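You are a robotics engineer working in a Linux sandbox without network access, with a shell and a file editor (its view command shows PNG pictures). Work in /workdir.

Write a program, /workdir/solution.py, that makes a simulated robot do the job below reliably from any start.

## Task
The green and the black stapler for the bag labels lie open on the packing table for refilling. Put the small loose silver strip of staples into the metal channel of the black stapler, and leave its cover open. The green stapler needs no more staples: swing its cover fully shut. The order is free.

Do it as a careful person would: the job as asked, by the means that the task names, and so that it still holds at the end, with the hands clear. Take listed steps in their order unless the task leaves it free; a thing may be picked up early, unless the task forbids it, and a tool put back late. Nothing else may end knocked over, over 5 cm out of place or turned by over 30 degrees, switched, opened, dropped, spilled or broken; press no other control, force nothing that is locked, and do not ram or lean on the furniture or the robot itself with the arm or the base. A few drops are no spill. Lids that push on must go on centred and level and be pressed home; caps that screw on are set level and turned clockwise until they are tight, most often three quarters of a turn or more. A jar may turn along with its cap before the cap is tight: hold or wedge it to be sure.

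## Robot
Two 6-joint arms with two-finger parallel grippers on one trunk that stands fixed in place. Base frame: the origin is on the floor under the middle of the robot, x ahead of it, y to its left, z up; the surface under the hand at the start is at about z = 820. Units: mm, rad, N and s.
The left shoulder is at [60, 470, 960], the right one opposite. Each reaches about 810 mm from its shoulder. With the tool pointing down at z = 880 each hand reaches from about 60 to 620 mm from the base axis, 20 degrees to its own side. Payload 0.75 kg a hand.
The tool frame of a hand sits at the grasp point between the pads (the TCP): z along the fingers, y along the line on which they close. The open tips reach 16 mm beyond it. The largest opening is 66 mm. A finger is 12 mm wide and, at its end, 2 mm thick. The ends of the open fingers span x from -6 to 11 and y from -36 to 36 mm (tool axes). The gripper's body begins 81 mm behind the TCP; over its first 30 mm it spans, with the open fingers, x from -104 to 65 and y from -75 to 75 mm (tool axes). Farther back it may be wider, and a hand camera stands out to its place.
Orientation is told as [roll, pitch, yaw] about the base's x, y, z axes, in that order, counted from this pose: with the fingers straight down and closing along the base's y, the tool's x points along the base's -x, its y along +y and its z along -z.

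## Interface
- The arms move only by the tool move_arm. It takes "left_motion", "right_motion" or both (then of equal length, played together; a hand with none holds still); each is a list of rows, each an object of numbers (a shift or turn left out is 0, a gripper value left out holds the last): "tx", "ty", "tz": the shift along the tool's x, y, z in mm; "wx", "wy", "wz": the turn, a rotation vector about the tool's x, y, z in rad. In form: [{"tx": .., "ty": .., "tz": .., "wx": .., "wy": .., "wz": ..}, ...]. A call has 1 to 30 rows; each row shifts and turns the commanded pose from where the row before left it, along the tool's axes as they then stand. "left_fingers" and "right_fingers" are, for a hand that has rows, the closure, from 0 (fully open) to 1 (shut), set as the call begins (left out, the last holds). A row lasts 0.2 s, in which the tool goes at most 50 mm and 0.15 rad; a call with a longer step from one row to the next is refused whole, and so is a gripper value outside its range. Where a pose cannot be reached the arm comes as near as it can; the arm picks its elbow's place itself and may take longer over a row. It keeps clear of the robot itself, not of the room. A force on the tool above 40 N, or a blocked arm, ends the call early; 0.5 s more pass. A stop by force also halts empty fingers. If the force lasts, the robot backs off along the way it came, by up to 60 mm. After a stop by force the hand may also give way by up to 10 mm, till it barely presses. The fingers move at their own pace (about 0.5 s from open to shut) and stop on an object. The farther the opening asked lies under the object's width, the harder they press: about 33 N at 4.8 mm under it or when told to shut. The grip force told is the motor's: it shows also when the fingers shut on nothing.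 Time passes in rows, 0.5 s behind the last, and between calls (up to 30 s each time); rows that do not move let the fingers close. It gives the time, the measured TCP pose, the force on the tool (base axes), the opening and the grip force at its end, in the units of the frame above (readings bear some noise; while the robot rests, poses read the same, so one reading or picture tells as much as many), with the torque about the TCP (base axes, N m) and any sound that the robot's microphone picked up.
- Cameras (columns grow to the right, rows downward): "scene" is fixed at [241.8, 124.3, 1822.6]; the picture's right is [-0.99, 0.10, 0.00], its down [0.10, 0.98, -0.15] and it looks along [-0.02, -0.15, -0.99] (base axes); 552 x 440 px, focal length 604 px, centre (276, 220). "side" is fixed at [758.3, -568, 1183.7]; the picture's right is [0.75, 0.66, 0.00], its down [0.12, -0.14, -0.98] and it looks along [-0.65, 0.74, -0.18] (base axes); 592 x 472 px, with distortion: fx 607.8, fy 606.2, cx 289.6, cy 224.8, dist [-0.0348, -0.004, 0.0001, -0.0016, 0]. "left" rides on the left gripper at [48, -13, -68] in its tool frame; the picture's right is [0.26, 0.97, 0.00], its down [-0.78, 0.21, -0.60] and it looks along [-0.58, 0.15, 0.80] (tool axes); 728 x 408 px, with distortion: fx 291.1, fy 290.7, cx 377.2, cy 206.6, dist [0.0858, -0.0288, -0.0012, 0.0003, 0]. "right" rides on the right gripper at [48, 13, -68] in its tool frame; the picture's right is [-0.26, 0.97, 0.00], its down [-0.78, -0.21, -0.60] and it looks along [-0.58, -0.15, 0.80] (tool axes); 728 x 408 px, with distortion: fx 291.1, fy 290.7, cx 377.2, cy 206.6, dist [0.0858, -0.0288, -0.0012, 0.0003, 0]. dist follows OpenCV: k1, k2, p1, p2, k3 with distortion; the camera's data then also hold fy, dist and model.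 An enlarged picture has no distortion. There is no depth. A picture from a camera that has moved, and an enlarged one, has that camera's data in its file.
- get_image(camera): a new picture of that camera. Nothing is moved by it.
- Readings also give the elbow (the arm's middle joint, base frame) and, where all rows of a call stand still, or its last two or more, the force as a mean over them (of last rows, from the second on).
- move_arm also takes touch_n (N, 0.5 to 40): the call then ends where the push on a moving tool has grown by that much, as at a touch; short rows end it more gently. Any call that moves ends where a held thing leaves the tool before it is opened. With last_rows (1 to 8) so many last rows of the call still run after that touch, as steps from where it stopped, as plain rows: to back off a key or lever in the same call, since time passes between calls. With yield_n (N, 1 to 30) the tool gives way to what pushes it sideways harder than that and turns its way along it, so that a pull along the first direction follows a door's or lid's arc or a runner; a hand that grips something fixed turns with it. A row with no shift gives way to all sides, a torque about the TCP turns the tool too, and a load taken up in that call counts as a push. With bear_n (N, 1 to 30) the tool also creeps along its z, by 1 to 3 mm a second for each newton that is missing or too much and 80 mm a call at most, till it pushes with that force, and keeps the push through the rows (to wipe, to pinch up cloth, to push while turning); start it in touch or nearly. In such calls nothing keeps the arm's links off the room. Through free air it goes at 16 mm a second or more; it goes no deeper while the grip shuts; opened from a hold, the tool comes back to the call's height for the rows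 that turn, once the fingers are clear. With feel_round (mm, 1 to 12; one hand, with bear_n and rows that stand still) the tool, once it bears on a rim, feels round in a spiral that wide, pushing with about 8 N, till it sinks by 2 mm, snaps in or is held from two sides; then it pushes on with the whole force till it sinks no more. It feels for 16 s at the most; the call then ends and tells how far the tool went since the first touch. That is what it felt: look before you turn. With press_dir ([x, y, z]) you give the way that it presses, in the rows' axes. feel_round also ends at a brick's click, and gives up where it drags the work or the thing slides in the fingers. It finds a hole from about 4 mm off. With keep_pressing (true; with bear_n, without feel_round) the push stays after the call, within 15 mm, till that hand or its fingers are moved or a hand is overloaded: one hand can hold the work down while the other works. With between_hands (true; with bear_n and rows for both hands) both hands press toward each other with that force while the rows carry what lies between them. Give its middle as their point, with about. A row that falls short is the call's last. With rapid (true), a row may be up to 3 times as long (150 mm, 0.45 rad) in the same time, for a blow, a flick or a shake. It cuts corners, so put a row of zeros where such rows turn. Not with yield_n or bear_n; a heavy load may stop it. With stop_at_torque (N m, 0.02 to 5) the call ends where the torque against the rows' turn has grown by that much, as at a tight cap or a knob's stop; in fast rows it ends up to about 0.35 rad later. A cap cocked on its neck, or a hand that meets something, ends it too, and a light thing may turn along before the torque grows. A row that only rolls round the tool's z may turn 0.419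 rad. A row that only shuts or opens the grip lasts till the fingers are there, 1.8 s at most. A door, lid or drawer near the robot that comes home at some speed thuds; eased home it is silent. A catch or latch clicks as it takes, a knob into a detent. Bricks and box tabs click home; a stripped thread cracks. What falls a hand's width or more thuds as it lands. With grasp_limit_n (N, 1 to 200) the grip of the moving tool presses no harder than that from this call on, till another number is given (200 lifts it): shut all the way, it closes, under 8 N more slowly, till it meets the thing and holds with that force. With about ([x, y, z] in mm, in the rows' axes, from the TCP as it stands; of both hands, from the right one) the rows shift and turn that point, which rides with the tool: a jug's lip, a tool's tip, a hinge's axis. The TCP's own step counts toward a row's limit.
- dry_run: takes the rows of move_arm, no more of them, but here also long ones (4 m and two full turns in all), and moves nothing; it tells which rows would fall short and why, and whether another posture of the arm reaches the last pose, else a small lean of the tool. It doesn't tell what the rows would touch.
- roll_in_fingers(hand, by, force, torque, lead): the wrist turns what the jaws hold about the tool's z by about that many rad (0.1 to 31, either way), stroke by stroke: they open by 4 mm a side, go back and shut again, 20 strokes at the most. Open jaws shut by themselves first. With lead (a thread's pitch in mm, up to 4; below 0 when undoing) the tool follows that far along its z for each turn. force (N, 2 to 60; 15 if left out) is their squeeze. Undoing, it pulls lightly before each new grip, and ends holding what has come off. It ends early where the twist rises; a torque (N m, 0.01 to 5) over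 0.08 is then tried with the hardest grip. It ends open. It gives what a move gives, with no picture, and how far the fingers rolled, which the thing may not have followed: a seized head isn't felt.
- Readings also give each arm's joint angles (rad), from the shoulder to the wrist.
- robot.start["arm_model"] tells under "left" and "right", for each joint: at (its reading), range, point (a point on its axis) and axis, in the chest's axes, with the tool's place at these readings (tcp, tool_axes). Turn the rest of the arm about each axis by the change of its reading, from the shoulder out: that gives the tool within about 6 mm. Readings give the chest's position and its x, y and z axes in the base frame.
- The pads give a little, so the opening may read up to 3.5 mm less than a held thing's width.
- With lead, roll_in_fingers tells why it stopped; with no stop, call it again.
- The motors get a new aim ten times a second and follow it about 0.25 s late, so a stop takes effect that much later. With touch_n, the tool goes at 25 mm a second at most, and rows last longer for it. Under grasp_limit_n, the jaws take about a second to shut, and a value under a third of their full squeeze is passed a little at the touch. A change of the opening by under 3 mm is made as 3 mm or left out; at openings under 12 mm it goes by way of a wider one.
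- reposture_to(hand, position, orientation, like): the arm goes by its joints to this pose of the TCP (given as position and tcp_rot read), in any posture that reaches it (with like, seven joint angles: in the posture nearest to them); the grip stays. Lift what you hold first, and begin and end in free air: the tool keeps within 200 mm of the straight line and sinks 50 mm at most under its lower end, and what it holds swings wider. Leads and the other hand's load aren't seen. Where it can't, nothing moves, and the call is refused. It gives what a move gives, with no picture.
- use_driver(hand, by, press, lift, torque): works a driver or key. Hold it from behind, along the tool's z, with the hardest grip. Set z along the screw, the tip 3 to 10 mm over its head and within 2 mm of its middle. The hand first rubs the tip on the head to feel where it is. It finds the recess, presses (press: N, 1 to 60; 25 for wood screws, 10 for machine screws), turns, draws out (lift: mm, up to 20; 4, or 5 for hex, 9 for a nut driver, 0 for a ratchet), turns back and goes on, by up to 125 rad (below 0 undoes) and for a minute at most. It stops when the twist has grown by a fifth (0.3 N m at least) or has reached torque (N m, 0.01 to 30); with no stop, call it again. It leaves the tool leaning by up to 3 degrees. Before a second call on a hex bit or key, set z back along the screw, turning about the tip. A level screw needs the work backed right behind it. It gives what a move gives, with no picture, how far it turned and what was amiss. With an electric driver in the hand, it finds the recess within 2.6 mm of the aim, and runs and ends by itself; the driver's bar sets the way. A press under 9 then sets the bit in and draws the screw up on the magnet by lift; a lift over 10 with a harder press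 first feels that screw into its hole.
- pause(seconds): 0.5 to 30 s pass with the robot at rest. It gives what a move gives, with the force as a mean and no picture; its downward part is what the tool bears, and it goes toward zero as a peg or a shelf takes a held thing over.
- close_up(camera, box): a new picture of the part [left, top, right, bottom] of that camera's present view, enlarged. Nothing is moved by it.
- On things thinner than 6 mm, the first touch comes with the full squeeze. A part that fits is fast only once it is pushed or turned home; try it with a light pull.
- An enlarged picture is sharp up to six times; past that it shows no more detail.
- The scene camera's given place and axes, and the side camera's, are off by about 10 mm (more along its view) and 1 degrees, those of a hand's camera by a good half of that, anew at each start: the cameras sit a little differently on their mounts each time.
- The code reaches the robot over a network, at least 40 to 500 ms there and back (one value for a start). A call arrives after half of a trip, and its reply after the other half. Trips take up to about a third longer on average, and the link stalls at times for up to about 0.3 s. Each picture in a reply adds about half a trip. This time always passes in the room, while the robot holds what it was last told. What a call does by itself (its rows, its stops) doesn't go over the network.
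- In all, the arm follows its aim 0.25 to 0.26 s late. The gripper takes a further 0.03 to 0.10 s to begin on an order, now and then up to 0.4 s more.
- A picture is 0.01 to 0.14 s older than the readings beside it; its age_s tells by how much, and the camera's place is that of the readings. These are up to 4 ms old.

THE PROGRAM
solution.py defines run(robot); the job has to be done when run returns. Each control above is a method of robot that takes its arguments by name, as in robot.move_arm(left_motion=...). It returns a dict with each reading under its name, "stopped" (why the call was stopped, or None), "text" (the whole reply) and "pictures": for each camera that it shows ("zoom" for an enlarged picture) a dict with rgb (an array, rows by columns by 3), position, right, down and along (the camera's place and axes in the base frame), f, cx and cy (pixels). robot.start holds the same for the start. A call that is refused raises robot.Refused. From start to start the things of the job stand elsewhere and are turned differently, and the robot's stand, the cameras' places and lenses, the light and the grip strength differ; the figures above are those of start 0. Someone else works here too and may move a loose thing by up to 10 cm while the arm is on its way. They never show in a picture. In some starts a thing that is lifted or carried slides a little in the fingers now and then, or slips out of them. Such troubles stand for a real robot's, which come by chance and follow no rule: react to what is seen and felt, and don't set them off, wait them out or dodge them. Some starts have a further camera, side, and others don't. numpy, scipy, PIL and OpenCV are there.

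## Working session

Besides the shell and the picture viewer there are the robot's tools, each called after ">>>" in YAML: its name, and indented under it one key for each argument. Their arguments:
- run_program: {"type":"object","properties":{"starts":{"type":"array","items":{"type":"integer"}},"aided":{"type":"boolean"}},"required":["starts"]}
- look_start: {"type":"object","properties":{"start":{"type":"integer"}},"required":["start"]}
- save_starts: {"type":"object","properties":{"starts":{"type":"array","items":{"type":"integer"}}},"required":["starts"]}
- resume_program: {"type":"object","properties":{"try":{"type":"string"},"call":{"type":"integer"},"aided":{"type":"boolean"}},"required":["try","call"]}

Start 0 reads:
clock: 0.0
left_position: [278.2, 83.2, 1117.8]
left_tcp_rot: [0.012, 0.007, -0.002]
left_contact_force: [-0.1, -0.5, 0.2]
left_wrist_torque: [-0.01, -0.02, -0.01]
left_opening: 66.0
left_finger_force: 0.0
left_joint angles: [1.058, 0.368, 0.0, 0.864, 0.0, 1.922, 1.054]
left_elbow: [140.9, 327.1, 1218.0]
right_position: [289.4, -204.3, 1161.1]
right_tcp_rot: [-0.007, 0.005, 0.0]
right_contact_force: [1.1, -0.1, 1.3]
right_wrist_torque: [0.0, 0.01, 0.02]
right_opening: 66.0
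right_finger_force: 0.0
right_joint angles: [0.859, 0.038, 0.0, 1.182, 0.0, 1.93, 0.857]
right_elbow: [106.0, -416.1, 1257.0]
chest position: [0.0, 0.0, 960.1]
chest axes: [[1.0, -0.0002, 0.0], [0.0002, 1.0, 0.0], [0.0, 0.0, 1.0]]
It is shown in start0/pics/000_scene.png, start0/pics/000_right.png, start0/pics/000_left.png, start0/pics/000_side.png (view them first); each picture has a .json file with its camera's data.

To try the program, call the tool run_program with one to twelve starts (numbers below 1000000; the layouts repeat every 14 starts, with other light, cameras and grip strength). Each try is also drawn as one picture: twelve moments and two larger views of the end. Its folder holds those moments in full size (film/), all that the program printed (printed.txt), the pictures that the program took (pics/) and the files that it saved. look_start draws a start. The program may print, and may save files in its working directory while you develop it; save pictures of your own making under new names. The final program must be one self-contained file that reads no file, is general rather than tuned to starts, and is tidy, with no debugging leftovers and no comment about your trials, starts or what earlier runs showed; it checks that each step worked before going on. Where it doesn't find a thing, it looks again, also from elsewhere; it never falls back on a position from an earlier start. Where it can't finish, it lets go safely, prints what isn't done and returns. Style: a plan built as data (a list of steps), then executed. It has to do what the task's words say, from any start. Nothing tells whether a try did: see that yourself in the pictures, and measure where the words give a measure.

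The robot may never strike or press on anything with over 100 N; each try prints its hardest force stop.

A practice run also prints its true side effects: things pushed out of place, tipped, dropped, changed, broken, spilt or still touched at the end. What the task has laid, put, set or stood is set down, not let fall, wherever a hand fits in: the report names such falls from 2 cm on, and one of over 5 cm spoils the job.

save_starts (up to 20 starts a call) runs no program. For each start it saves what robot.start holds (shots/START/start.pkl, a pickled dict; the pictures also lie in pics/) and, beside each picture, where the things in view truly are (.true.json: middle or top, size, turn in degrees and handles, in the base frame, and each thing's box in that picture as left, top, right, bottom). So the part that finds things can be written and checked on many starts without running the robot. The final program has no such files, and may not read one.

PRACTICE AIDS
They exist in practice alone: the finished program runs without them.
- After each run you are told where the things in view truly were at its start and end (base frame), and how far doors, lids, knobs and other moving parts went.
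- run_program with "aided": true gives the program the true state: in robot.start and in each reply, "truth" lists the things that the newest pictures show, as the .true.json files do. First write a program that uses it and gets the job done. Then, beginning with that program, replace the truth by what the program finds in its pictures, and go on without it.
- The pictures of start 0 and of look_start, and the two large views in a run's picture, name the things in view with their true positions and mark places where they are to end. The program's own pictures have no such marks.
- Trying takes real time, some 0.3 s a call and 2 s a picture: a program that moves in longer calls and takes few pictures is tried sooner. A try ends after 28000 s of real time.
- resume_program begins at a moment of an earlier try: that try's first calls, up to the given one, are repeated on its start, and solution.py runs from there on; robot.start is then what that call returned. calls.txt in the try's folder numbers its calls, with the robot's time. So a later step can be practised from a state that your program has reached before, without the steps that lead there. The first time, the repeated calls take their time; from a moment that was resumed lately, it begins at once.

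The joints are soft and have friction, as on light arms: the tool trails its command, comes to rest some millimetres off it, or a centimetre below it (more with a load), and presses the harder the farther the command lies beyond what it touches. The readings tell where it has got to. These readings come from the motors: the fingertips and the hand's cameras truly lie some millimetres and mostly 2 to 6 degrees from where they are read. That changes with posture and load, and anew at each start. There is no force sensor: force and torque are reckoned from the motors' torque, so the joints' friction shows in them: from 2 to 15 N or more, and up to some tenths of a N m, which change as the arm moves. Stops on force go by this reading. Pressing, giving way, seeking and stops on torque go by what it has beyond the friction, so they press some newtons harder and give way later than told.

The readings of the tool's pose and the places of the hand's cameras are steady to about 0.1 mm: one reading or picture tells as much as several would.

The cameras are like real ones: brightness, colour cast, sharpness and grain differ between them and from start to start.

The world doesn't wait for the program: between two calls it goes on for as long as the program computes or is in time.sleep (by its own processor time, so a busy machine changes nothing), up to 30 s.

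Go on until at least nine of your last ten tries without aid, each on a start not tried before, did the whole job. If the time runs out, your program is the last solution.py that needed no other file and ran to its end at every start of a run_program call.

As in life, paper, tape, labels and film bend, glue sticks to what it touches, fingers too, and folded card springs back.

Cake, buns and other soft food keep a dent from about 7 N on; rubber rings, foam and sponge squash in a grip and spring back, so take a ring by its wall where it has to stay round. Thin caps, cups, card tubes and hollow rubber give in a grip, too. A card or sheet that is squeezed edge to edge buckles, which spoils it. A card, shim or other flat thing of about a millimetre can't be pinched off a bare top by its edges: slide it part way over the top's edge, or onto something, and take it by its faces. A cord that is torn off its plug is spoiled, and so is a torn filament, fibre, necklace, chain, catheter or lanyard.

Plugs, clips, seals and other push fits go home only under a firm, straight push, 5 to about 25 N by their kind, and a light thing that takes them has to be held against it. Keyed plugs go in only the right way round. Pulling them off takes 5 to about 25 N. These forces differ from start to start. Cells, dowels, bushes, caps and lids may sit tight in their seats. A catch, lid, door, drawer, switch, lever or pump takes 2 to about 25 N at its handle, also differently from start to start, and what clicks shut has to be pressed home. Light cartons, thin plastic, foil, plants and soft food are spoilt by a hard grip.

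```bash
cd /workdir; ls -laR . | head -50; cat start0/pics/*.json; nproc; free -g; python3 -c "import cv2, scipy, numpy; print(cv2.__version__, scipy.__version__, numpy.__version__)"; pip list 2>/dev/null
```

```text
.:
total 16
drwxr-xr-x  4 agent agent 4096 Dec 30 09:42 .
drwxr-xr-x 22 root  root  4096 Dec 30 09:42 ..
drwxr-xr-x  2 agent agent 4096 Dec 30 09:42 pics
drwxr-xr-x  3 agent agent 4096 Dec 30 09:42 start0

./pics:
total 8
drwxr-xr-x 2 agent agent 4096 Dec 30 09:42 .
drwxr-xr-x 4 agent agent 4096 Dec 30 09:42 ..

./start0:
total 12
drwxr-xr-x 3 agent agent 4096 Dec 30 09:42 .
drwxr-xr-x 4 agent agent 4096 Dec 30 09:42 ..
drwxr-xr-x 2 agent agent 4096 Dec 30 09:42 pics

./start0/pics:
total 1632
drwxr-xr-x 2 agent agent   4096 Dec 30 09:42 .
drwxr-xr-x 3 agent agent   4096 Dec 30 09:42 ..
-rw-r--r-- 1 agent agent    273 Jan  1  1970 000_left.json
-rw-r--r-- 1 agent agent 426775 Jan  1  1970 000_left.png
-rw-r--r-- 1 agent agent    277 Jan  1  1970 000_right.json
-rw-r--r-- 1 agent agent 412589 Jan  1  1970 000_right.png
-rw-r--r-- 1 agent agent    194 Jan  1  1970 000_scene.json
-rw-r--r-- 1 agent agent 393321 Jan  1  1970 000_scene.png
-rw-r--r-- 1 agent agent    274 Jan  1  1970 000_side.json
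-rw-r--r-- 1 agent agent 402767 Jan  1  1970 000_side.png
{"position": [231.5, 69.7, 1186.4], "right": [-0.2542, 0.9671, 0.0133], "down": [0.7797, 0.1968, 0.5945], "along": [0.5723, 0.1614, -0.804], "f": 291.1, "cx": 377.2, "cy": 206.6, "fy": 290.7, "dist": [0.0858, -0.0288, -0.0012, 0.0003, 0], "model": "radial", "age_s": 0.028}{"position": [241.4, -191.5, 1228.7], "right": [0.2566, 0.9666, -0.0069], "down": [0.7786, -0.2025, 0.594], "along": [0.5728, -0.1577, -0.8044], "f": 291.1, "cx": 377.2, "cy": 206.6, "fy": 290.7, "dist": [0.0858, -0.0288, -0.0012, 0.0003, 0], "model": "radial", "age_s": 0.049}{"position": [241.8, 124.3, 1822.6], "right": [-0.9946, 0.1042, 0.0], "down": [0.103, 0.9828, -0.1533], "along": [-0.016, -0.1525, -0.9882], "f": 604.2, "cx": 276.0, "cy": 220.0, "age_s": 0.066}{"position": [758.3, -568.0, 1183.7], "right": [0.7502, 0.6612, 0.0], "down": [0.1223, -0.1388, -0.9827], "along": [-0.6498, 0.7373, -0.185], "f": 607.8, "cx": 289.6, "cy": 224.8, "fy": 606.2, "dist": [-0.0348, -0.004, 0.0001, -0.0016, 0], "model": "radial", "age_s": 0.073}2
               total        used        free      shared  buff/cache   available
Mem:               3           0           3           0           0           3
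Swap:              0           0           0
4.12.0 1.16.1 2.3.5
```

View /workdir/start0/pics/000_scene.png

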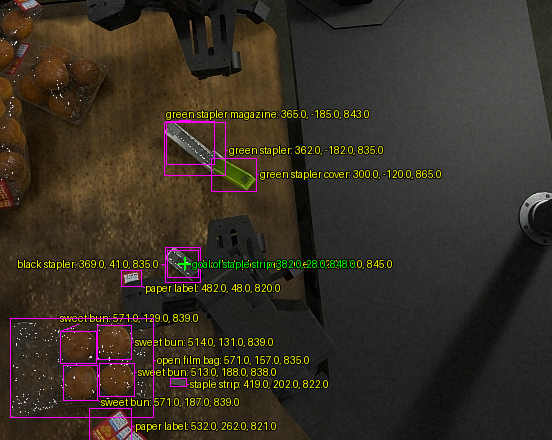

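View /workdir/start0/pics/000_right.png

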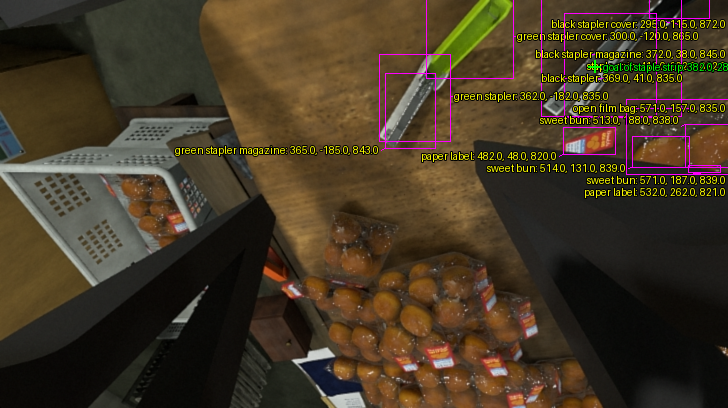

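View /workdir/start0/pics/000_left.png

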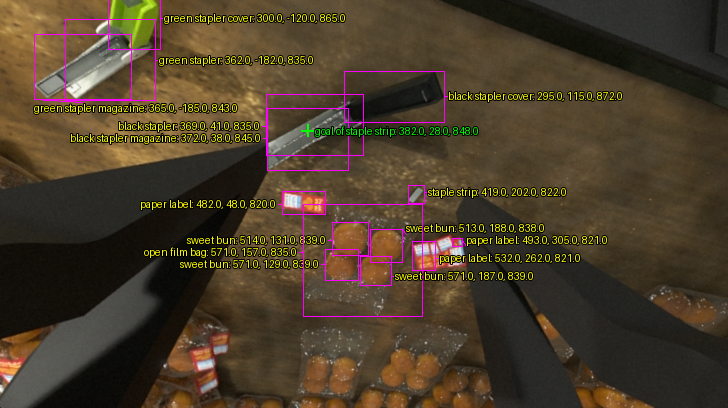

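View /workdir/start0/pics/000_side.png

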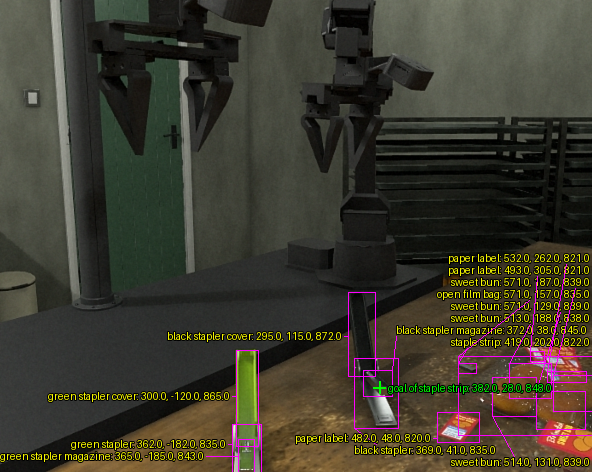

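>>> save_starts:
  starts: [0,1,2,3,4,5,6,7,8,9,10,11,12,13]

```text
shots/0: start.pkl, pics/000_scene.true.json, pics/000_right.true.json, pics/000_left.true.json, pics/000_side.true.json
shots/1: start.pkl, pics/000_scene.true.json, pics/000_right.true.json, pics/000_left.true.json, pics/000_side.true.json
shots/2: start.pkl, pics/000_scene.true.json, pics/000_right.true.json, pics/000_left.true.json, pics/000_side.true.json
shots/3: start.pkl, pics/000_scene.true.json, pics/000_right.true.json, pics/000_left.true.json, pics/000_side.true.json
shots/4: start.pkl, pics/000_scene.true.json, pics/000_right.true.json, pics/000_left.true.json, pics/000_side.true.json
shots/5: start.pkl, pics/000_scene.true.json, pics/000_right.true.json, pics/000_left.true.json, pics/000_side.true.json
shots/6: start.pkl, pics/000_scene.true.json, pics/000_right.true.json, pics/000_left.true.json, pics/000_side.true.json
shots/7: start.pkl, pics/000_scene.true.json, pics/000_right.true.json, pics/000_left.true.json, pics/000_side.true.json
shots/8: start.pkl, pics/000_scene.true.json, pics/000_right.true.json, pics/000_left.true.json, pics/000_side.true.json
shots/9: start.pkl, pics/000_scene.true.json, pics/000_right.true.json, pics/000_left.true.json, pics/000_side.true.json
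shots/10: start.pkl, pics/000_scene.true.json, pics/000_right.true.json, pics/000_left.true.json, pics/000_side.true.json
shots/11: start.pkl, pics/000_scene.true.json, pics/000_right.true.json, pics/000_left.true.json, pics/000_side.true.json
shots/12: start.pkl, pics/000_scene.true.json, pics/000_right.true.json, pics/000_left.true.json, pics/000_side.true.json
shots/13: start.pkl, pics/000_scene.true.json, pics/000_right.true.json, pics/000_left.true.json, pics/000_side.true.json
```

```bash
cd /workdir; ls shots/0 shots/0/pics; cat shots/0/pics/000_left.true.json; echo; python3 -c "
import pickle
d=pickle.load(open('shots/0/start.pkl','rb'))
for k,v in d.items():
    if k=='pictures':
        for c,p in v.items(): print(c,{a:(b.shape if hasattr(b,'shape') else b) for a,b in p.items()})
    else: print(k,repr(v))
"
```

```text
shots/0:
pics
start.pkl

shots/0/pics:
000_left.json
000_left.png
000_left.true.json
000_right.json
000_right.png
000_right.true.json
000_scene.json
000_scene.png
000_scene.true.json
000_side.json
000_side.png
000_side.true.json
{"time_s": 0.0, "things": [{"name": "staple strip", "centre": [419.0, 202.0, 822.0], "size": [25.0, 9.0, 5.0], "yaw": 165.0, "tilt": 0, "foot_top_z": [820.0, 825.0], "box": [408, 185, 424, 203]}, {"name": "black stapler staple channel", "top": [382.0, 28.0, 848.0], "size": [85.0, 11.0], "yaw": -45.0}, {"name": "green stapler cover", "centre": [300.0, -120.0, 865.0], "handles": [[278.0, -98.0, 894.0]], "moves": "turns", "axis": [-0.71, -0.71, 0.0], "pivot": [330.0, -150.0, 839.0], "now": 125.0, "shut_open": [4.0, 125.0], "box": [108, -7, 160, 49]}, {"name": "black stapler cover", "centre": [295.0, 115.0, 872.0], "handles": [[269.0, 141.0, 906.0]], "moves": "turns", "axis": [-0.71, -0.71, 0.0], "pivot": [330.0, 80.0, 839.0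], "now": 125.0, "shut_open": [4.0, 125.0], "box": [344, 71, 444, 122]}, {"name": "black stapler magazine", "centre": [372.0, 38.0, 845.0], "moves": "turns", "axis": [-0.71, -0.71, 0.0], "pivot": [330.0, 80.0, 839.0], "now": 14.0, "shut_open": [14.0, 0.0], "box": [267, 108, 348, 170]}, {"name": "black stapler", "centre": [369.0, 41.0, 835.0], "size": [139.0, 29.0, 30.0], "yaw": -45.0, "tilt": 0, "foot_top_z": [820.0, 850.0], "box": [266, 94, 363, 155]}, {"name": "green stapler magazine", "centre": [365.0, -185.0, 843.0], "moves": "turns", "axis": [-0.71, -0.71, 0.0], "pivot": [330.0, -150.0, 839.0], "now": 14.0, "shut_open": [14.0, 0.0], "box": [34, 34, 131, 99]}, {"name": "green stapler", "centre": [362.0, -182.0, 835.0], "size": [120.0, 29.0, 30.0], "yaw": -45.0, "tilt": 0, "foot_top_z": [820.0, 850.0], "box": [65, 19, 155, 100]}, {"name": "paper label", "centre": [482.0, 48.0, 820.0], "corners": [[500.0, 19.0, 820.0], [494.0, 80.0, 820.0], [464.0, 77.0, 820.0], [470.0, 16.0, 820.0]], "top_z": 820.0, "own_corners": [[470.0, 16.0, 820.0], [500.0, 19.0, 820.0], [494.0, 80.0, 820.0], [464.0, 77.0, 820.0]], "lies_open": 1.0, "box": [282, 191, 325, 214]}, {"name": "sweet bun", "centre": [514.0, 131.0, 839.0], "corners": [[537.0, 117.0, 839.0], [528.0, 153.0, 839.0], [491.0, 143.0, 839.0], [502.0, 106.0, 839.0]], "top_z": 857.0, "box": [332, 222, 368, 255]}, {"name": "sweet bun", "centre": [513.0, 188.0, 838.0], "corners": [[538.0, 177.0, 834.0], [518.0, 212.0, 839.0], [487.0, 193.0, 839.0], [502.0, 163.0, 834.0]], "top_z": 857.0, "box": [370, 229, 402, 262]}, {"name": "sweet bun", "centre": [571.0, 129.0, 839.0], "corners": [[593.0, 144.0, 834.0], [555.0, 149.0, 834.0], [550.0, 114.0, 834.0], [591.0, 111.0, 839.0]], "top_z": 858.0, "box": [325, 249, 358, 280]}, {"name": "open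 film bag", "centre": [571.0, 157.0, 835.0], "corners": [[681.0, 83.0, 830.0], [682.0, 228.0, 839.0], [455.0, 225.0, 843.0], [455.0, 91.0, 840.0]], "top_z": 862.0, "box": [303, 204, 422, 316]}, {"name": "sweet bun", "centre": [571.0, 187.0, 839.0], "corners": [[588.0, 169.0, 831.0], [585.0, 207.0, 839.0], [549.0, 202.0, 838.0], [555.0, 164.0, 838.0]], "top_z": 857.0, "box": [360, 256, 391, 285]}, {"name": "paper label", "centre": [493.0, 305.0, 821.0], "corners": [[521.0, 285.0, 820.0], [492.0, 339.0, 821.0], [465.0, 325.0, 821.0], [494.0, 270.0, 820.0]], "top_z": 821.0, "own_corners": [[492.0, 339.0, 821.0], [465.0, 325.0, 821.0], [494.0, 270.0, 820.0], [521.0, 285.0, 820.0]], "lies_open": 1.0, "box": [452, 238, 462, 246]}, {"name": "paper label", "centre": [532.0, 262.0, 821.0], "corners": [[566.0, 266.0, 820.0], [550.0, 291.0, 821.0], [498.0, 258.0, 821.0], [514.0, 233.0, 820.0]], "top_z": 821.0, "own_corners": [[498.0, 258.0, 821.0], [514.0, 233.0, 820.0], [566.0, 266.0, 820.0], [550.0, 291.0, 821.0]], "lies_open": 1.0, "box": [412, 241, 435, 270]}]}
stopped None
text 'clock: 0.0\nleft_position: [278.2, 83.2, 1117.8]\nleft_tcp_rot: [0.012, 0.007, -0.002]\nleft_contact_force: [-0.1, -0.5, 0.2]\nleft_wrist_torque: [-0.01, -0.02, -0.01]\nleft_opening: 66.0\nleft_finger_force: 0.0\nleft_joint angles: [1.058, 0.368, 0.0, 0.864, 0.0, 1.922, 1.054]\nleft_elbow: [140.9, 327.1, 1218.0]\nright_position: [289.4, -204.3, 1161.1]\nright_tcp_rot: [-0.007, 0.005, 0.0]\nright_contact_force: [1.1, -0.1, 1.3]\nright_wrist_torque: [0.0, 0.01, 0.02]\nright_opening: 66.0\nright_finger_force: 0.0\nright_joint angles: [0.859, 0.038, 0.0, 1.182, 0.0, 1.93, 0.857]\nright_elbow: [106.0, -416.1, 1257.0]\nchest position: [0.0, 0.0, 960.1]\nchest axes: [[1.0, -0.0002, 0.0], [0.0002, 1.0, 0.0], [0.0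, 0.0, 1.0]]'
clock 0.0
left_position [278.2, 83.2, 1117.8]
left_tcp_rot [0.012, 0.007, -0.002]
left_contact_force [-0.1, -0.5, 0.2]
left_wrist_torque [-0.01, -0.02, -0.01]
left_opening 66.0
left_finger_force 0.0
left_joint angles [1.058, 0.368, 0.0, 0.864, 0.0, 1.922, 1.054]
left_elbow [140.9, 327.1, 1218.0]
right_position [289.4, -204.3, 1161.1]
right_tcp_rot [-0.007, 0.005, 0.0]
right_contact_force [1.1, -0.1, 1.3]
right_wrist_torque [0.0, 0.01, 0.02]
right_opening 66.0
right_finger_force 0.0
right_joint angles [0.859, 0.038, 0.0, 1.182, 0.0, 1.93, 0.857]
right_elbow [106.0, -416.1, 1257.0]
chest position [0.0, 0.0, 960.1]
chest axes [[1.0, -0.0002, 0.0], [0.0002, 1.0, 0.0], [0.0, 0.0, 1.0]]
scene {'position': (3,), 'right': (3,), 'down': (3,), 'along': (3,), 'f': 604.2, 'cx': 276.0, 'cy': 220.0, 'age_s': 0.066, 'rgb': (440, 552, 3)}
right {'position': (3,), 'right': (3,), 'down': (3,), 'along': (3,), 'f': 291.1, 'cx': 377.2, 'cy': 206.6, 'fy': 290.7, 'dist': (5,), 'model': 'radial', 'age_s': 0.049, 'rgb': (408, 728, 3)}
left {'position': (3,), 'right': (3,), 'down': (3,), 'along': (3,), 'f': 291.1, 'cx': 377.2, 'cy': 206.6, 'fy': 290.7, 'dist': (5,), 'model': 'radial', 'age_s': 0.028, 'rgb': (408, 728, 3)}
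side {'position': (3,), 'right': (3,), 'down': (3,), 'along': (3,), 'f': 607.8, 'cx': 289.6, 'cy': 224.8, 'fy': 606.2, 'dist': (5,), 'model': 'radial', 'age_s': 0.073, 'rgb': (472, 592, 3)}
arm_model {'left': {'at': [1.05697, 0.36861, 0.0, 0.86464, 0.00052, 1.92196, 1.05505], 'range': [[-3.05433, 3.05433], [-1.81514, 1.22173], [0.0, 0.0], [0.03491, 3.10669], [-3.05433, 3.05433], [-1.8326, 2.19911], [-3.05433, 3.05433]], 'point': [[60.0, 470.0, -48.0], [60.0, 470.0, 0.0], [60.0, 470.0, 0.0], [140.4, 327.5, 258.4], [233.2, 163.2, 324.6], [279.6, 81.0, 357.7], [278.8, 82.2, 253.0]], 'axis': [[0.0, 0.0, -1.0], [0.8708, 0.4916, 0.0], [0.0, 0.0, 0.0], [0.8708, 0.4916, 0.0], [-0.4638, 0.8217, -0.3312], [0.8709, 0.4914, -0.0006], [0.0072, -0.0117, 0.9999]], 'slides': [False, False, False, False, False, False, False], 'tcp': [278.2, 83.3, 158.0], 'tool_axes': [[-1.0, 0.0013, 0.0064], [0.0014, 0.9999, 0.0116], [-0.0064, 0.0116, -0.9999]]}, 'right': {'at': [0.85818, 0.0384, 0.0, 1.18159, 0.00052, 1.93033, 0.85765], 'range': [[-3.05433, 3.05433], [-1.81514, 1.22173], [0.0, 0.0], [0.03491, 3.10669], [-3.05433, 3.05433], [-1.8326, 2.19911], [-3.05433, 3.05433]], 'point': [[60.0, -470.0, -48.1], [60.0, -470.0, 0.0], [60.0, -470.0, 0.0], [106.4, -416.3, 297.5], [229.2, -274.2, 366.2], [290.6, -203.1, 400.6], [290.0, -203.8, 295.9]], 'axis': [[0.0, 0.0, 1.0], [-0.7566, 0.6538, 0.0], [0.0, 0.0, 0.0], [-0.7566, 0.6538, 0.0], [0.614, 0.7105, 0.3437], [-0.7568, 0.6537, 0.0005], [-0.006, -0.0062, -1.0]], 'slides': [False, False, False, False, False, False, False], 'tcp': [289.5, -204.4, 200.9], 'tool_axes': [[-1.0, 0.0002, 0.0052], [0.0002, 1.0, -0.0062], [-0.0052, -0.0062, -1.0]]}}
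```

```bash
cd /workdir; mkdir -p tools view; cat > tools/summ.py <<'E'
import json,glob,pickle,sys
for s in sys.argv[1:]:
    th={}
    for f in glob.glob(f'shots/{s}/pics/*.true.json'):
        for t in json.load(open(f))['things']:
            if 'stapl' in t['name']: th[t['name']]=t
    d=pickle.load(open(f'shots/{s}/start.pkl','rb'))
    print('==',s,list(d['pictures']),d['left_position'],d['right_position'],d['chest position'], d['pictures']['scene']['position'])
    for k in sorted(th):
        t=dict(th[k]); t.pop('box',0); t.pop('name'); t.pop('moves',0)
        print('  ',k,t)
E
python3 tools/summ.py 0 1 2 3 4 5 6 7 8 9 10 11 12 13
```

```text
== 0 ['scene', 'right', 'left', 'side'] [278.2, 83.2, 1117.8] [289.4, -204.3, 1161.1] [0.0, 0.0, 960.1] [ 241.8  124.3 1822.6]
   black stapler {'centre': [369.0, 41.0, 835.0], 'size': [139.0, 29.0, 30.0], 'yaw': -45.0, 'tilt': 0, 'foot_top_z': [820.0, 850.0]}
   black stapler cover {'centre': [295.0, 115.0, 872.0], 'handles': [[269.0, 141.0, 906.0]], 'axis': [-0.71, -0.71, 0.0], 'pivot': [330.0, 80.0, 839.0], 'now': 125.0, 'shut_open': [4.0, 125.0]}
   black stapler magazine {'centre': [372.0, 38.0, 845.0], 'axis': [-0.71, -0.71, 0.0], 'pivot': [330.0, 80.0, 839.0], 'now': 14.0, 'shut_open': [14.0, 0.0]}
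   black stapler staple channel {'top': [382.0, 28.0, 848.0], 'size': [85.0, 11.0], 'yaw': -45.0}
   green stapler {'centre': [362.0, -182.0, 835.0], 'size': [120.0, 29.0, 30.0], 'yaw': -45.0, 'tilt': 0, 'foot_top_z': [820.0, 850.0]}
   green stapler cover {'centre': [300.0, -120.0, 865.0], 'handles': [[278.0, -98.0, 894.0]], 'axis': [-0.71, -0.71, 0.0], 'pivot': [330.0, -150.0, 839.0], 'now': 125.0, 'shut_open': [4.0, 125.0]}
   green stapler magazine {'centre': [365.0, -185.0, 843.0], 'axis': [-0.71, -0.71, 0.0], 'pivot': [330.0, -150.0, 839.0], 'now': 14.0, 'shut_open': [14.0, 0.0]}
   staple strip {'centre': [419.0, 202.0, 822.0], 'size': [25.0, 9.0, 5.0], 'yaw': 165.0, 'tilt': 0, 'foot_top_z': [820.0, 825.0]}
== 1 ['scene', 'right', 'left', 'side'] [300.3, 469.9, 1161.8] [312.8, -278.5, 1164.9] [0.0, -0.0, 960.1] [ -55.7  206.3 1881.7]
   black stapler {'centre': [369.0, -59.0, 835.0], 'size': [139.0, 29.0, 30.0], 'yaw': -45.0, 'tilt': 0, 'foot_top_z': [820.0, 850.0]}
   black stapler cover {'centre': [295.0, 15.0, 872.0], 'handles': [[268.0, 42.0, 906.0]], 'axis': [-0.71, -0.71, 0.0], 'pivot': [330.0, -20.0, 839.0], 'now': 125.0, 'shut_open': [4.0, 125.0]}
   black stapler magazine {'centre': [372.0, -62.0, 845.0], 'axis': [-0.71, -0.71, 0.0], 'pivot': [330.0, -20.0, 839.0], 'now': 14.0, 'shut_open': [14.0, 0.0]}
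   black stapler staple channel {'top': [382.0, -72.0, 848.0], 'size': [85.0, 11.0], 'yaw': -45.0}
   green stapler {'centre': [362.0, -282.0, 835.0], 'size': [120.0, 29.0, 30.0], 'yaw': -45.0, 'tilt': 0, 'foot_top_z': [820.0, 850.0]}
   green stapler cover {'centre': [300.0, -220.0, 865.0], 'handles': [[278.0, -198.0, 894.0]], 'axis': [-0.71, -0.71, 0.0], 'pivot': [330.0, -250.0, 839.0], 'now': 125.0, 'shut_open': [4.0, 125.0]}
   green stapler magazine {'centre': [365.0, -285.0, 843.0], 'axis': [-0.71, -0.71, 0.0], 'pivot': [330.0, -250.0, 839.0], 'now': 14.0, 'shut_open': [14.0, 0.0]}
   staple strip {'centre': [232.0, 210.0, 822.0], 'size': [25.0, 9.0, 5.0], 'yaw': -56.0, 'tilt': 0, 'foot_top_z': [820.0, 825.0]}
== 2 ['scene', 'right', 'left', 'side'] [279.5, 80.4, 1117.7] [301.7, -185.9, 1119.6] [0.0, -0.2, 959.8] [  33.4  -83.8 1773.6]
   black stapler {'centre': [369.0, 41.0, 835.0], 'size': [139.0, 29.0, 30.0], 'yaw': -45.0, 'tilt': 0, 'foot_top_z': [820.0, 850.0]}
   black stapler cover {'centre': [295.0, 115.0, 872.0], 'handles': [[268.0, 142.0, 906.0]], 'axis': [-0.71, -0.71, 0.0], 'pivot': [330.0, 80.0, 839.0], 'now': 125.0, 'shut_open': [4.0, 125.0]}
   black stapler magazine {'centre': [372.0, 38.0, 845.0], 'axis': [-0.71, -0.71, 0.0], 'pivot': [330.0, 80.0, 839.0], 'now': 14.0, 'shut_open': [14.0, 0.0]}
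   black stapler staple channel {'top': [382.0, 28.0, 848.0], 'size': [85.0, 11.0], 'yaw': -45.0}
   green stapler {'centre': [362.0, -182.0, 835.0], 'size': [120.0, 29.0, 30.0], 'yaw': -45.0, 'tilt': 0, 'foot_top_z': [820.0, 850.0]}
   green stapler cover {'centre': [300.0, -120.0, 865.0], 'handles': [[278.0, -98.0, 894.0]], 'axis': [-0.71, -0.71, 0.0], 'pivot': [330.0, -150.0, 839.0], 'now': 125.0, 'shut_open': [4.0, 125.0]}
   green stapler magazine {'centre': [365.0, -185.0, 843.0], 'axis': [-0.71, -0.71, 0.0], 'pivot': [330.0, -150.0, 839.0], 'now': 14.0, 'shut_open': [14.0, 0.0]}
   staple drawer {'centre': [412.0, 80.0, 725.0], 'handles': [[210.0, 80.0, 738.0]], 'axis': [-1.0, 0.0, 0.0], 'now': 0.0, 'shut_open': [0.0, 300.0]}
   staple strip {'centre': [319.0, 237.0, 822.0], 'size': [25.0, 9.0, 5.0], 'yaw': -21.0, 'tilt': 0, 'foot_top_z': [820.0, 825.0]}
== 3 ['scene', 'right', 'left', 'side'] [397.2, 470.1, 1138.6] [310.8, -280.7, 1141.7] [-0.2, 0.0, 960.1] [  97.2  105.8 1871.1]
   black stapler staple channel {'top': [432.0, -22.0, 848.0], 'size': [85.0, 11.0], 'yaw': -45.0}
   green stapler {'centre': [412.0, -232.0, 835.0], 'size': [120.0, 29.0, 30.0], 'yaw': -45.0, 'tilt': 0, 'foot_top_z': [820.0, 850.0]}
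   green stapler cover {'centre': [350.0, -170.0, 865.0], 'handles': [[328.0, -148.0, 894.0]], 'axis': [-0.71, -0.71, 0.0], 'pivot': [380.0, -200.0, 839.0], 'now': 125.0, 'shut_open': [4.0, 125.0]}
   green stapler magazine {'centre': [415.0, -235.0, 843.0], 'axis': [-0.71, -0.71, 0.0], 'pivot': [380.0, -200.0, 839.0], 'now': 14.0, 'shut_open': [14.0, 0.0]}
   staple strip {'centre': [446.0, 44.0, 822.0], 'size': [25.0, 9.0, 5.0], 'yaw': 143.0, 'tilt': 0, 'foot_top_z': [820.0, 825.0]}
== 4 ['scene', 'right', 'left', 'side'] [271.9, 102.0, 1118.0] [308.8, -173.0, 1119.5] [0.0, -0.0, 959.8] [4.884e+02 1.100e+00 1.811e+03]
   black stapler {'centre': [369.0, 41.0, 835.0], 'size': [139.0, 29.0, 30.0], 'yaw': -45.0, 'tilt': 0, 'foot_top_z': [820.0, 850.0]}
   black stapler cover {'centre': [295.0, 115.0, 872.0], 'handles': [[268.0, 142.0, 906.0]], 'axis': [-0.71, -0.71, 0.0], 'pivot': [330.0, 80.0, 839.0], 'now': 125.0, 'shut_open': [4.0, 125.0]}
   black stapler magazine {'centre': [372.0, 38.0, 845.0], 'axis': [-0.71, -0.71, 0.0], 'pivot': [330.0, 80.0, 839.0], 'now': 14.0, 'shut_open': [14.0, 0.0]}
   black stapler staple channel {'top': [382.0, 28.0, 848.0], 'size': [85.0, 11.0], 'yaw': -45.0}
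   green stapler {'centre': [362.0, -182.0, 835.0], 'size': [120.0, 29.0, 30.0], 'yaw': -45.0, 'tilt': 0, 'foot_top_z': [820.0, 850.0]}
   green stapler cover {'centre': [300.0, -120.0, 865.0], 'handles': [[278.0, -98.0, 894.0]], 'axis': [-0.71, -0.71, 0.0], 'pivot': [330.0, -150.0, 839.0], 'now': 125.0, 'shut_open': [4.0, 125.0]}
   green stapler magazine {'centre': [365.0, -185.0, 843.0], 'axis': [-0.71, -0.71, 0.0], 'pivot': [330.0, -150.0, 839.0], 'now': 14.0, 'shut_open': [14.0, 0.0]}
   staple strip {'centre': [343.0, 351.0, 822.0], 'size': [25.0, 9.0, 5.0], 'yaw': -25.0, 'tilt': 0, 'foot_top_z': [820.0, 825.0]}
== 5 ['scene', 'right', 'left', 'side'] [285.7, 53.4, 1117.9] [260.7, -127.7, 1119.1] [-0.0, 0.0, 960.1] [ 180.1  260.2 2139. ]
   black stapler {'centre': [369.0, 41.0, 835.0], 'size': [139.0, 29.0, 30.0], 'yaw': -45.0, 'tilt': 0, 'foot_top_z': [820.0, 850.0]}
   black stapler cover {'centre': [295.0, 115.0, 872.0], 'handles': [[269.0, 141.0, 906.0]], 'axis': [-0.71, -0.71, 0.0], 'pivot': [330.0, 80.0, 839.0], 'now': 125.0, 'shut_open': [4.0, 125.0]}
   black stapler magazine {'centre': [372.0, 38.0, 845.0], 'axis': [-0.71, -0.71, 0.0], 'pivot': [330.0, 80.0, 839.0], 'now': 14.0, 'shut_open': [14.0, 0.0]}
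   black stapler staple channel {'top': [382.0, 28.0, 848.0], 'size': [85.0, 11.0], 'yaw': -45.0}
   green stapler {'centre': [362.0, -182.0, 835.0], 'size': [120.0, 29.0, 30.0], 'yaw': -45.0, 'tilt': 0, 'foot_top_z': [820.0, 850.0]}
   green stapler cover {'centre': [300.0, -120.0, 865.0], 'handles': [[278.0, -98.0, 894.0]], 'axis': [-0.71, -0.71, 0.0], 'pivot': [330.0, -150.0, 839.0], 'now': 125.0, 'shut_open': [4.0, 125.0]}
   green stapler magazine {'centre': [365.0, -185.0, 843.0], 'axis': [-0.71, -0.71, 0.0], 'pivot': [330.0, -150.0, 839.0], 'now': 14.0, 'shut_open': [14.0, 0.0]}
   staple strip {'centre': [366.0, 218.0, 822.0], 'size': [25.0, 9.0, 5.0], 'yaw': -89.0, 'tilt': 0, 'foot_top_z': [820.0, 825.0]}
== 6 ['scene', 'right', 'left', 'side'] [276.7, 87.0, 1118.9] [266.7, -113.7, 1118.7] [-0.1, -0.0, 959.9] [ 472.8  335.8 2130.8]
   black stapler {'centre': [369.0, 41.0, 835.0], 'size': [139.0, 29.0, 30.0], 'yaw': -45.0, 'tilt': 0, 'foot_top_z': [820.0, 850.0]}
   black stapler cover {'centre': [295.0, 115.0, 872.0], 'handles': [[269.0, 141.0, 906.0]], 'axis': [-0.71, -0.71, 0.0], 'pivot': [330.0, 80.0, 839.0], 'now': 125.0, 'shut_open': [4.0, 125.0]}
   black stapler magazine {'centre': [372.0, 38.0, 845.0], 'axis': [-0.71, -0.71, 0.0], 'pivot': [330.0, 80.0, 839.0], 'now': 14.0, 'shut_open': [14.0, 0.0]}
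   black stapler staple channel {'top': [382.0, 28.0, 848.0], 'size': [85.0, 11.0], 'yaw': -45.0}
   green stapler {'centre': [362.0, -182.0, 835.0], 'size': [120.0, 29.0, 30.0], 'yaw': -45.0, 'tilt': 0, 'foot_top_z': [820.0, 850.0]}
   green stapler cover {'centre': [300.0, -120.0, 865.0], 'handles': [[278.0, -98.0, 894.0]], 'axis': [-0.71, -0.71, 0.0], 'pivot': [330.0, -150.0, 839.0], 'now': 125.0, 'shut_open': [4.0, 125.0]}
   green stapler magazine {'centre': [365.0, -185.0, 843.0], 'axis': [-0.71, -0.71, 0.0], 'pivot': [330.0, -150.0, 839.0], 'now': 14.0, 'shut_open': [14.0, 0.0]}
   staple strip {'centre': [335.0, 316.0, 822.0], 'size': [25.0, 9.0, 5.0], 'yaw': -80.0, 'tilt': 0, 'foot_top_z': [820.0, 825.0]}
== 7 ['scene', 'right', 'left', 'side'] [396.7, 470.2, 1114.9] [343.8, -379.6, 1120.3] [-0.1, 0.0, 960.3] [  85.4 -185.7 1875.2]
   black stapler staple channel {'top': [432.0, -72.0, 848.0], 'size': [85.0, 11.0], 'yaw': -45.0}
   green stapler {'centre': [412.0, -282.0, 835.0], 'size': [120.0, 29.0, 30.0], 'yaw': -45.0, 'tilt': 0, 'foot_top_z': [820.0, 850.0]}
   green stapler cover {'centre': [350.0, -220.0, 865.0], 'handles': [[328.0, -198.0, 894.0]], 'axis': [-0.71, -0.71, 0.0], 'pivot': [380.0, -250.0, 839.0], 'now': 125.0, 'shut_open': [4.0, 125.0]}
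   green stapler magazine {'centre': [415.0, -285.0, 843.0], 'axis': [-0.71, -0.71, 0.0], 'pivot': [380.0, -250.0, 839.0], 'now': 14.0, 'shut_open': [14.0, 0.0]}
   staple strip {'centre': [438.0, 27.0, 822.0], 'size': [25.0, 9.0, 5.0], 'yaw': 31.0, 'tilt': 0, 'foot_top_z': [820.0, 825.0]}
== 8 ['scene', 'right', 'left', 'side'] [396.9, 469.5, 1117.7] [304.6, -286.9, 1120.1] [-0.1, 0.1, 960.0] [ -47.7  167.3 1860.4]
   black stapler cover {'centre': [345.0, 15.0, 872.0], 'handles': [[318.0, 42.0, 906.0]], 'axis': [-0.71, -0.71, 0.0], 'pivot': [380.0, -20.0, 839.0], 'now': 125.0, 'shut_open': [4.0, 125.0]}
   black stapler magazine {'centre': [422.0, -62.0, 845.0], 'axis': [-0.71, -0.71, 0.0], 'pivot': [380.0, -20.0, 839.0], 'now': 14.0, 'shut_open': [14.0, 0.0]}
   black stapler staple channel {'top': [432.0, -72.0, 848.0], 'size': [85.0, 11.0], 'yaw': -45.0}
   green stapler {'centre': [412.0, -282.0, 835.0], 'size': [120.0, 29.0, 30.0], 'yaw': -45.0, 'tilt': 0, 'foot_top_z': [820.0, 850.0]}
   green stapler cover {'centre': [350.0, -220.0, 865.0], 'handles': [[328.0, -198.0, 894.0]], 'axis': [-0.71, -0.71, 0.0], 'pivot': [380.0, -250.0, 839.0], 'now': 125.0, 'shut_open': [4.0, 125.0]}
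   green stapler magazine {'centre': [415.0, -285.0, 843.0], 'axis': [-0.71, -0.71, 0.0], 'pivot': [380.0, -250.0, 839.0], 'now': 14.0, 'shut_open': [14.0, 0.0]}
   staple strip {'centre': [314.0, 198.0, 822.0], 'size': [25.0, 9.0, 5.0], 'yaw': 78.0, 'tilt': 0, 'foot_top_z': [820.0, 825.0]}
== 9 ['scene', 'right', 'left', 'side'] [282.8, 65.1, 1118.2] [313.2, -276.9, 1146.7] [0.1, 0.1, 959.9] [ -59.8   28.9 1769.6]
   black stapler {'centre': [369.0, -9.0, 835.0], 'size': [139.0, 29.0, 30.0], 'yaw': -45.0, 'tilt': 0, 'foot_top_z': [820.0, 850.0]}
   black stapler cover {'centre': [295.0, 65.0, 872.0], 'handles': [[269.0, 91.0, 906.0]], 'axis': [-0.71, -0.71, 0.0], 'pivot': [330.0, 30.0, 839.0], 'now': 125.0, 'shut_open': [4.0, 125.0]}
   black stapler magazine {'centre': [372.0, -12.0, 845.0], 'axis': [-0.71, -0.71, 0.0], 'pivot': [330.0, 30.0, 839.0], 'now': 14.0, 'shut_open': [14.0, 0.0]}
   black stapler staple channel {'top': [382.0, -22.0, 848.0], 'size': [85.0, 11.0], 'yaw': -45.0}
   green stapler {'centre': [362.0, -232.0, 835.0], 'size': [120.0, 29.0, 30.0], 'yaw': -45.0, 'tilt': 0, 'foot_top_z': [820.0, 850.0]}
   green stapler cover {'centre': [300.0, -170.0, 865.0], 'handles': [[278.0, -148.0, 894.0]], 'axis': [-0.71, -0.71, 0.0], 'pivot': [330.0, -200.0, 839.0], 'now': 125.0, 'shut_open': [4.0, 125.0]}
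   green stapler magazine {'centre': [365.0, -235.0, 843.0], 'axis': [-0.71, -0.71, 0.0], 'pivot': [330.0, -200.0, 839.0], 'now': 14.0, 'shut_open': [14.0, 0.0]}
   staple strip {'centre': [262.0, 242.0, 822.0], 'size': [25.0, 9.0, 5.0], 'yaw': 146.0, 'tilt': 0, 'foot_top_z': [820.0, 825.0]}
== 10 ['scene', 'right', 'left', 'side'] [397.2, 469.7, 1116.1] [328.3, -260.4, 1120.0] [0.1, -0.0, 960.1] [ -43.5  230.2 1848.7]
   black stapler {'centre': [419.0, -59.0, 835.0], 'size': [139.0, 29.0, 30.0], 'yaw': -45.0, 'tilt': 0, 'foot_top_z': [820.0, 850.0]}
   black stapler cover {'centre': [345.0, 15.0, 872.0], 'handles': [[319.0, 41.0, 906.0]], 'axis': [-0.71, -0.71, 0.0], 'pivot': [380.0, -21.0, 839.0], 'now': 125.0, 'shut_open': [4.0, 125.0]}
   black stapler magazine {'centre': [422.0, -62.0, 845.0], 'axis': [-0.71, -0.71, 0.0], 'pivot': [380.0, -21.0, 839.0], 'now': 14.0, 'shut_open': [14.0, 0.0]}
   black stapler staple channel {'top': [432.0, -72.0, 848.0], 'size': [85.0, 11.0], 'yaw': -45.0}
   green stapler {'centre': [412.0, -282.0, 835.0], 'size': [120.0, 29.0, 30.0], 'yaw': -45.0, 'tilt': 0, 'foot_top_z': [820.0, 850.0]}
   green stapler cover {'centre': [350.0, -220.0, 865.0], 'handles': [[328.0, -198.0, 894.0]], 'axis': [-0.71, -0.71, 0.0], 'pivot': [380.0, -250.0, 839.0], 'now': 125.0, 'shut_open': [4.0, 125.0]}
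   green stapler magazine {'centre': [415.0, -285.0, 843.0], 'axis': [-0.71, -0.71, 0.0], 'pivot': [380.0, -250.0, 839.0], 'now': 14.0, 'shut_open': [14.0, 0.0]}
   staple strip {'centre': [415.0, 228.0, 822.0], 'size': [25.0, 9.0, 5.0], 'yaw': -100.0, 'tilt': 0, 'foot_top_z': [820.0, 825.0]}
== 11 ['scene', 'right', 'left', 'side'] [278.4, 82.2, 1118.6] [284.8, -210.9, 1120.0] [-0.0, 0.0, 960.0] [ 563.1  -42.2 1757.6]
   black stapler {'centre': [419.0, -9.0, 835.0], 'size': [139.0, 29.0, 30.0], 'yaw': -45.0, 'tilt': 0, 'foot_top_z': [820.0, 850.0]}
   black stapler cover {'centre': [345.0, 65.0, 872.0], 'handles': [[318.0, 92.0, 906.0]], 'axis': [-0.71, -0.71, 0.0], 'pivot': [380.0, 30.0, 839.0], 'now': 125.0, 'shut_open': [4.0, 125.0]}
   black stapler magazine {'centre': [422.0, -12.0, 845.0], 'axis': [-0.71, -0.71, 0.0], 'pivot': [380.0, 30.0, 839.0], 'now': 14.0, 'shut_open': [14.0, 0.0]}
   black stapler staple channel {'top': [432.0, -22.0, 848.0], 'size': [85.0, 11.0], 'yaw': -45.0}
   green stapler {'centre': [412.0, -232.0, 835.0], 'size': [120.0, 29.0, 30.0], 'yaw': -45.0, 'tilt': 0, 'foot_top_z': [820.0, 850.0]}
   green stapler cover {'centre': [350.0, -170.0, 865.0], 'handles': [[328.0, -148.0, 894.0]], 'axis': [-0.71, -0.71, 0.0], 'pivot': [380.0, -200.0, 839.0], 'now': 125.0, 'shut_open': [4.0, 125.0]}
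   green stapler magazine {'centre': [415.0, -235.0, 843.0], 'axis': [-0.71, -0.71, 0.0], 'pivot': [380.0, -200.0, 839.0], 'now': 14.0, 'shut_open': [14.0, 0.0]}
   staple drawer {'centre': [462.0, 30.0, 725.0], 'handles': [[260.0, 30.0, 738.0]], 'axis': [-1.0, 0.0, 0.0], 'now': 0.0, 'shut_open': [0.0, 300.0]}
   staple strip {'centre': [294.0, 229.0, 822.0], 'size': [25.0, 9.0, 5.0], 'yaw': -141.0, 'tilt': 0, 'foot_top_z': [820.0, 825.0]}
== 12 ['scene', 'right', 'left', 'side'] [396.9, 469.7, 1115.3] [325.2, -263.6, 1119.8] [0.0, 0.0, 960.0] [ 434.5   81.4 1882.9]
   black stapler magazine {'centre': [422.0, -12.0, 845.0], 'axis': [-0.71, -0.71, 0.0], 'pivot': [380.0, 29.0, 839.0], 'now': 14.0, 'shut_open': [14.0, 0.0]}
   black stapler staple channel {'top': [432.0, -22.0, 848.0], 'size': [85.0, 11.0], 'yaw': -45.0}
   green stapler {'centre': [412.0, -232.0, 835.0], 'size': [120.0, 29.0, 30.0], 'yaw': -45.0, 'tilt': 0, 'foot_top_z': [820.0, 850.0]}
   green stapler cover {'centre': [350.0, -170.0, 865.0], 'handles': [[328.0, -148.0, 894.0]], 'axis': [-0.71, -0.71, 0.0], 'pivot': [380.0, -200.0, 839.0], 'now': 125.0, 'shut_open': [4.0, 125.0]}
   green stapler magazine {'centre': [415.0, -235.0, 843.0], 'axis': [-0.71, -0.71, 0.0], 'pivot': [380.0, -200.0, 839.0], 'now': 14.0, 'shut_open': [14.0, 0.0]}
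   staple strip {'centre': [447.0, 35.0, 822.0], 'size': [25.0, 9.0, 5.0], 'yaw': -135.0, 'tilt': 0, 'foot_top_z': [820.0, 825.0]}
== 13 ['scene', 'right', 'left', 'side'] [282.5, 66.9, 1118.3] [260.7, -127.4, 1119.7] [0.1, -0.1, 959.9] [ 498.3  -25.6 1748.8]
   black stapler {'centre': [369.0, 41.0, 835.0], 'size': [139.0, 29.0, 30.0], 'yaw': -45.0, 'tilt': 0, 'foot_top_z': [820.0, 850.0]}
   black stapler cover {'centre': [295.0, 115.0, 872.0], 'handles': [[269.0, 141.0, 906.0]], 'axis': [-0.71, -0.71, 0.0], 'pivot': [330.0, 80.0, 839.0], 'now': 125.0, 'shut_open': [4.0, 125.0]}
   black stapler magazine {'centre': [372.0, 38.0, 845.0], 'axis': [-0.71, -0.71, 0.0], 'pivot': [330.0, 80.0, 839.0], 'now': 14.0, 'shut_open': [14.0, 0.0]}
   black stapler staple channel {'top': [382.0, 28.0, 848.0], 'size': [85.0, 11.0], 'yaw': -45.0}
   green stapler {'centre': [362.0, -182.0, 835.0], 'size': [120.0, 29.0, 30.0], 'yaw': -45.0, 'tilt': 0, 'foot_top_z': [820.0, 850.0]}
   green stapler cover {'centre': [300.0, -120.0, 865.0], 'handles': [[278.0, -98.0, 894.0]], 'axis': [-0.71, -0.71, 0.0], 'pivot': [330.0, -150.0, 839.0], 'now': 125.0, 'shut_open': [4.0, 125.0]}
   green stapler magazine {'centre': [365.0, -185.0, 843.0], 'axis': [-0.71, -0.71, 0.0], 'pivot': [330.0, -150.0, 839.0], 'now': 14.0, 'shut_open': [14.0, 0.0]}
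   staple strip {'centre': [266.0, 259.0, 822.0], 'size': [25.0, 9.0, 5.0], 'yaw': -109.0, 'tilt': 0, 'foot_top_z': [820.0, 825.0]}
```

```bash
cd /workdir; cat > tools/mont.py <<'E'
import sys,cv2,numpy as np
out=sys.argv[1]; cols=int(sys.argv[2]); sc=float(sys.argv[3]); fs=sys.argv[4:]
ims=[]
for f in fs:
    im=cv2.imread(f)
    if im is None: continue
    im=cv2.resize(im,None,fx=sc,fy=sc,interpolation=cv2.INTER_AREA if sc<1 else cv2.INTER_CUBIC)
    cv2.putText(im,'/'.join(f.split('/')[-3:]).replace('/pics',''),(4,14),0,0.45,(0,255,255),1)
    ims.append(im)
h=max(i.shape[0] for i in ims); w=max(i.shape[1] for i in ims)
rows=(len(ims)+cols-1)//cols
M=np.zeros((rows*h,cols*w,3),np.uint8)
for k,i in enumerate(ims):
    M[k//cols*h:k//cols*h+i.shape[0],k%cols*w:k%cols*w+i.shape[1]]=i
cv2.imwrite(out,M)
E
python3 tools/mont.py view/a.png 3 1 shots/{0,1,2,3,4,5}/pics/000_scene.png;python3 tools/mont.py view/b.png 4 0.9 shots/{6,7,8,9,10,11,12,13}/pics/000_scene.png
```

```text
(no output)
```

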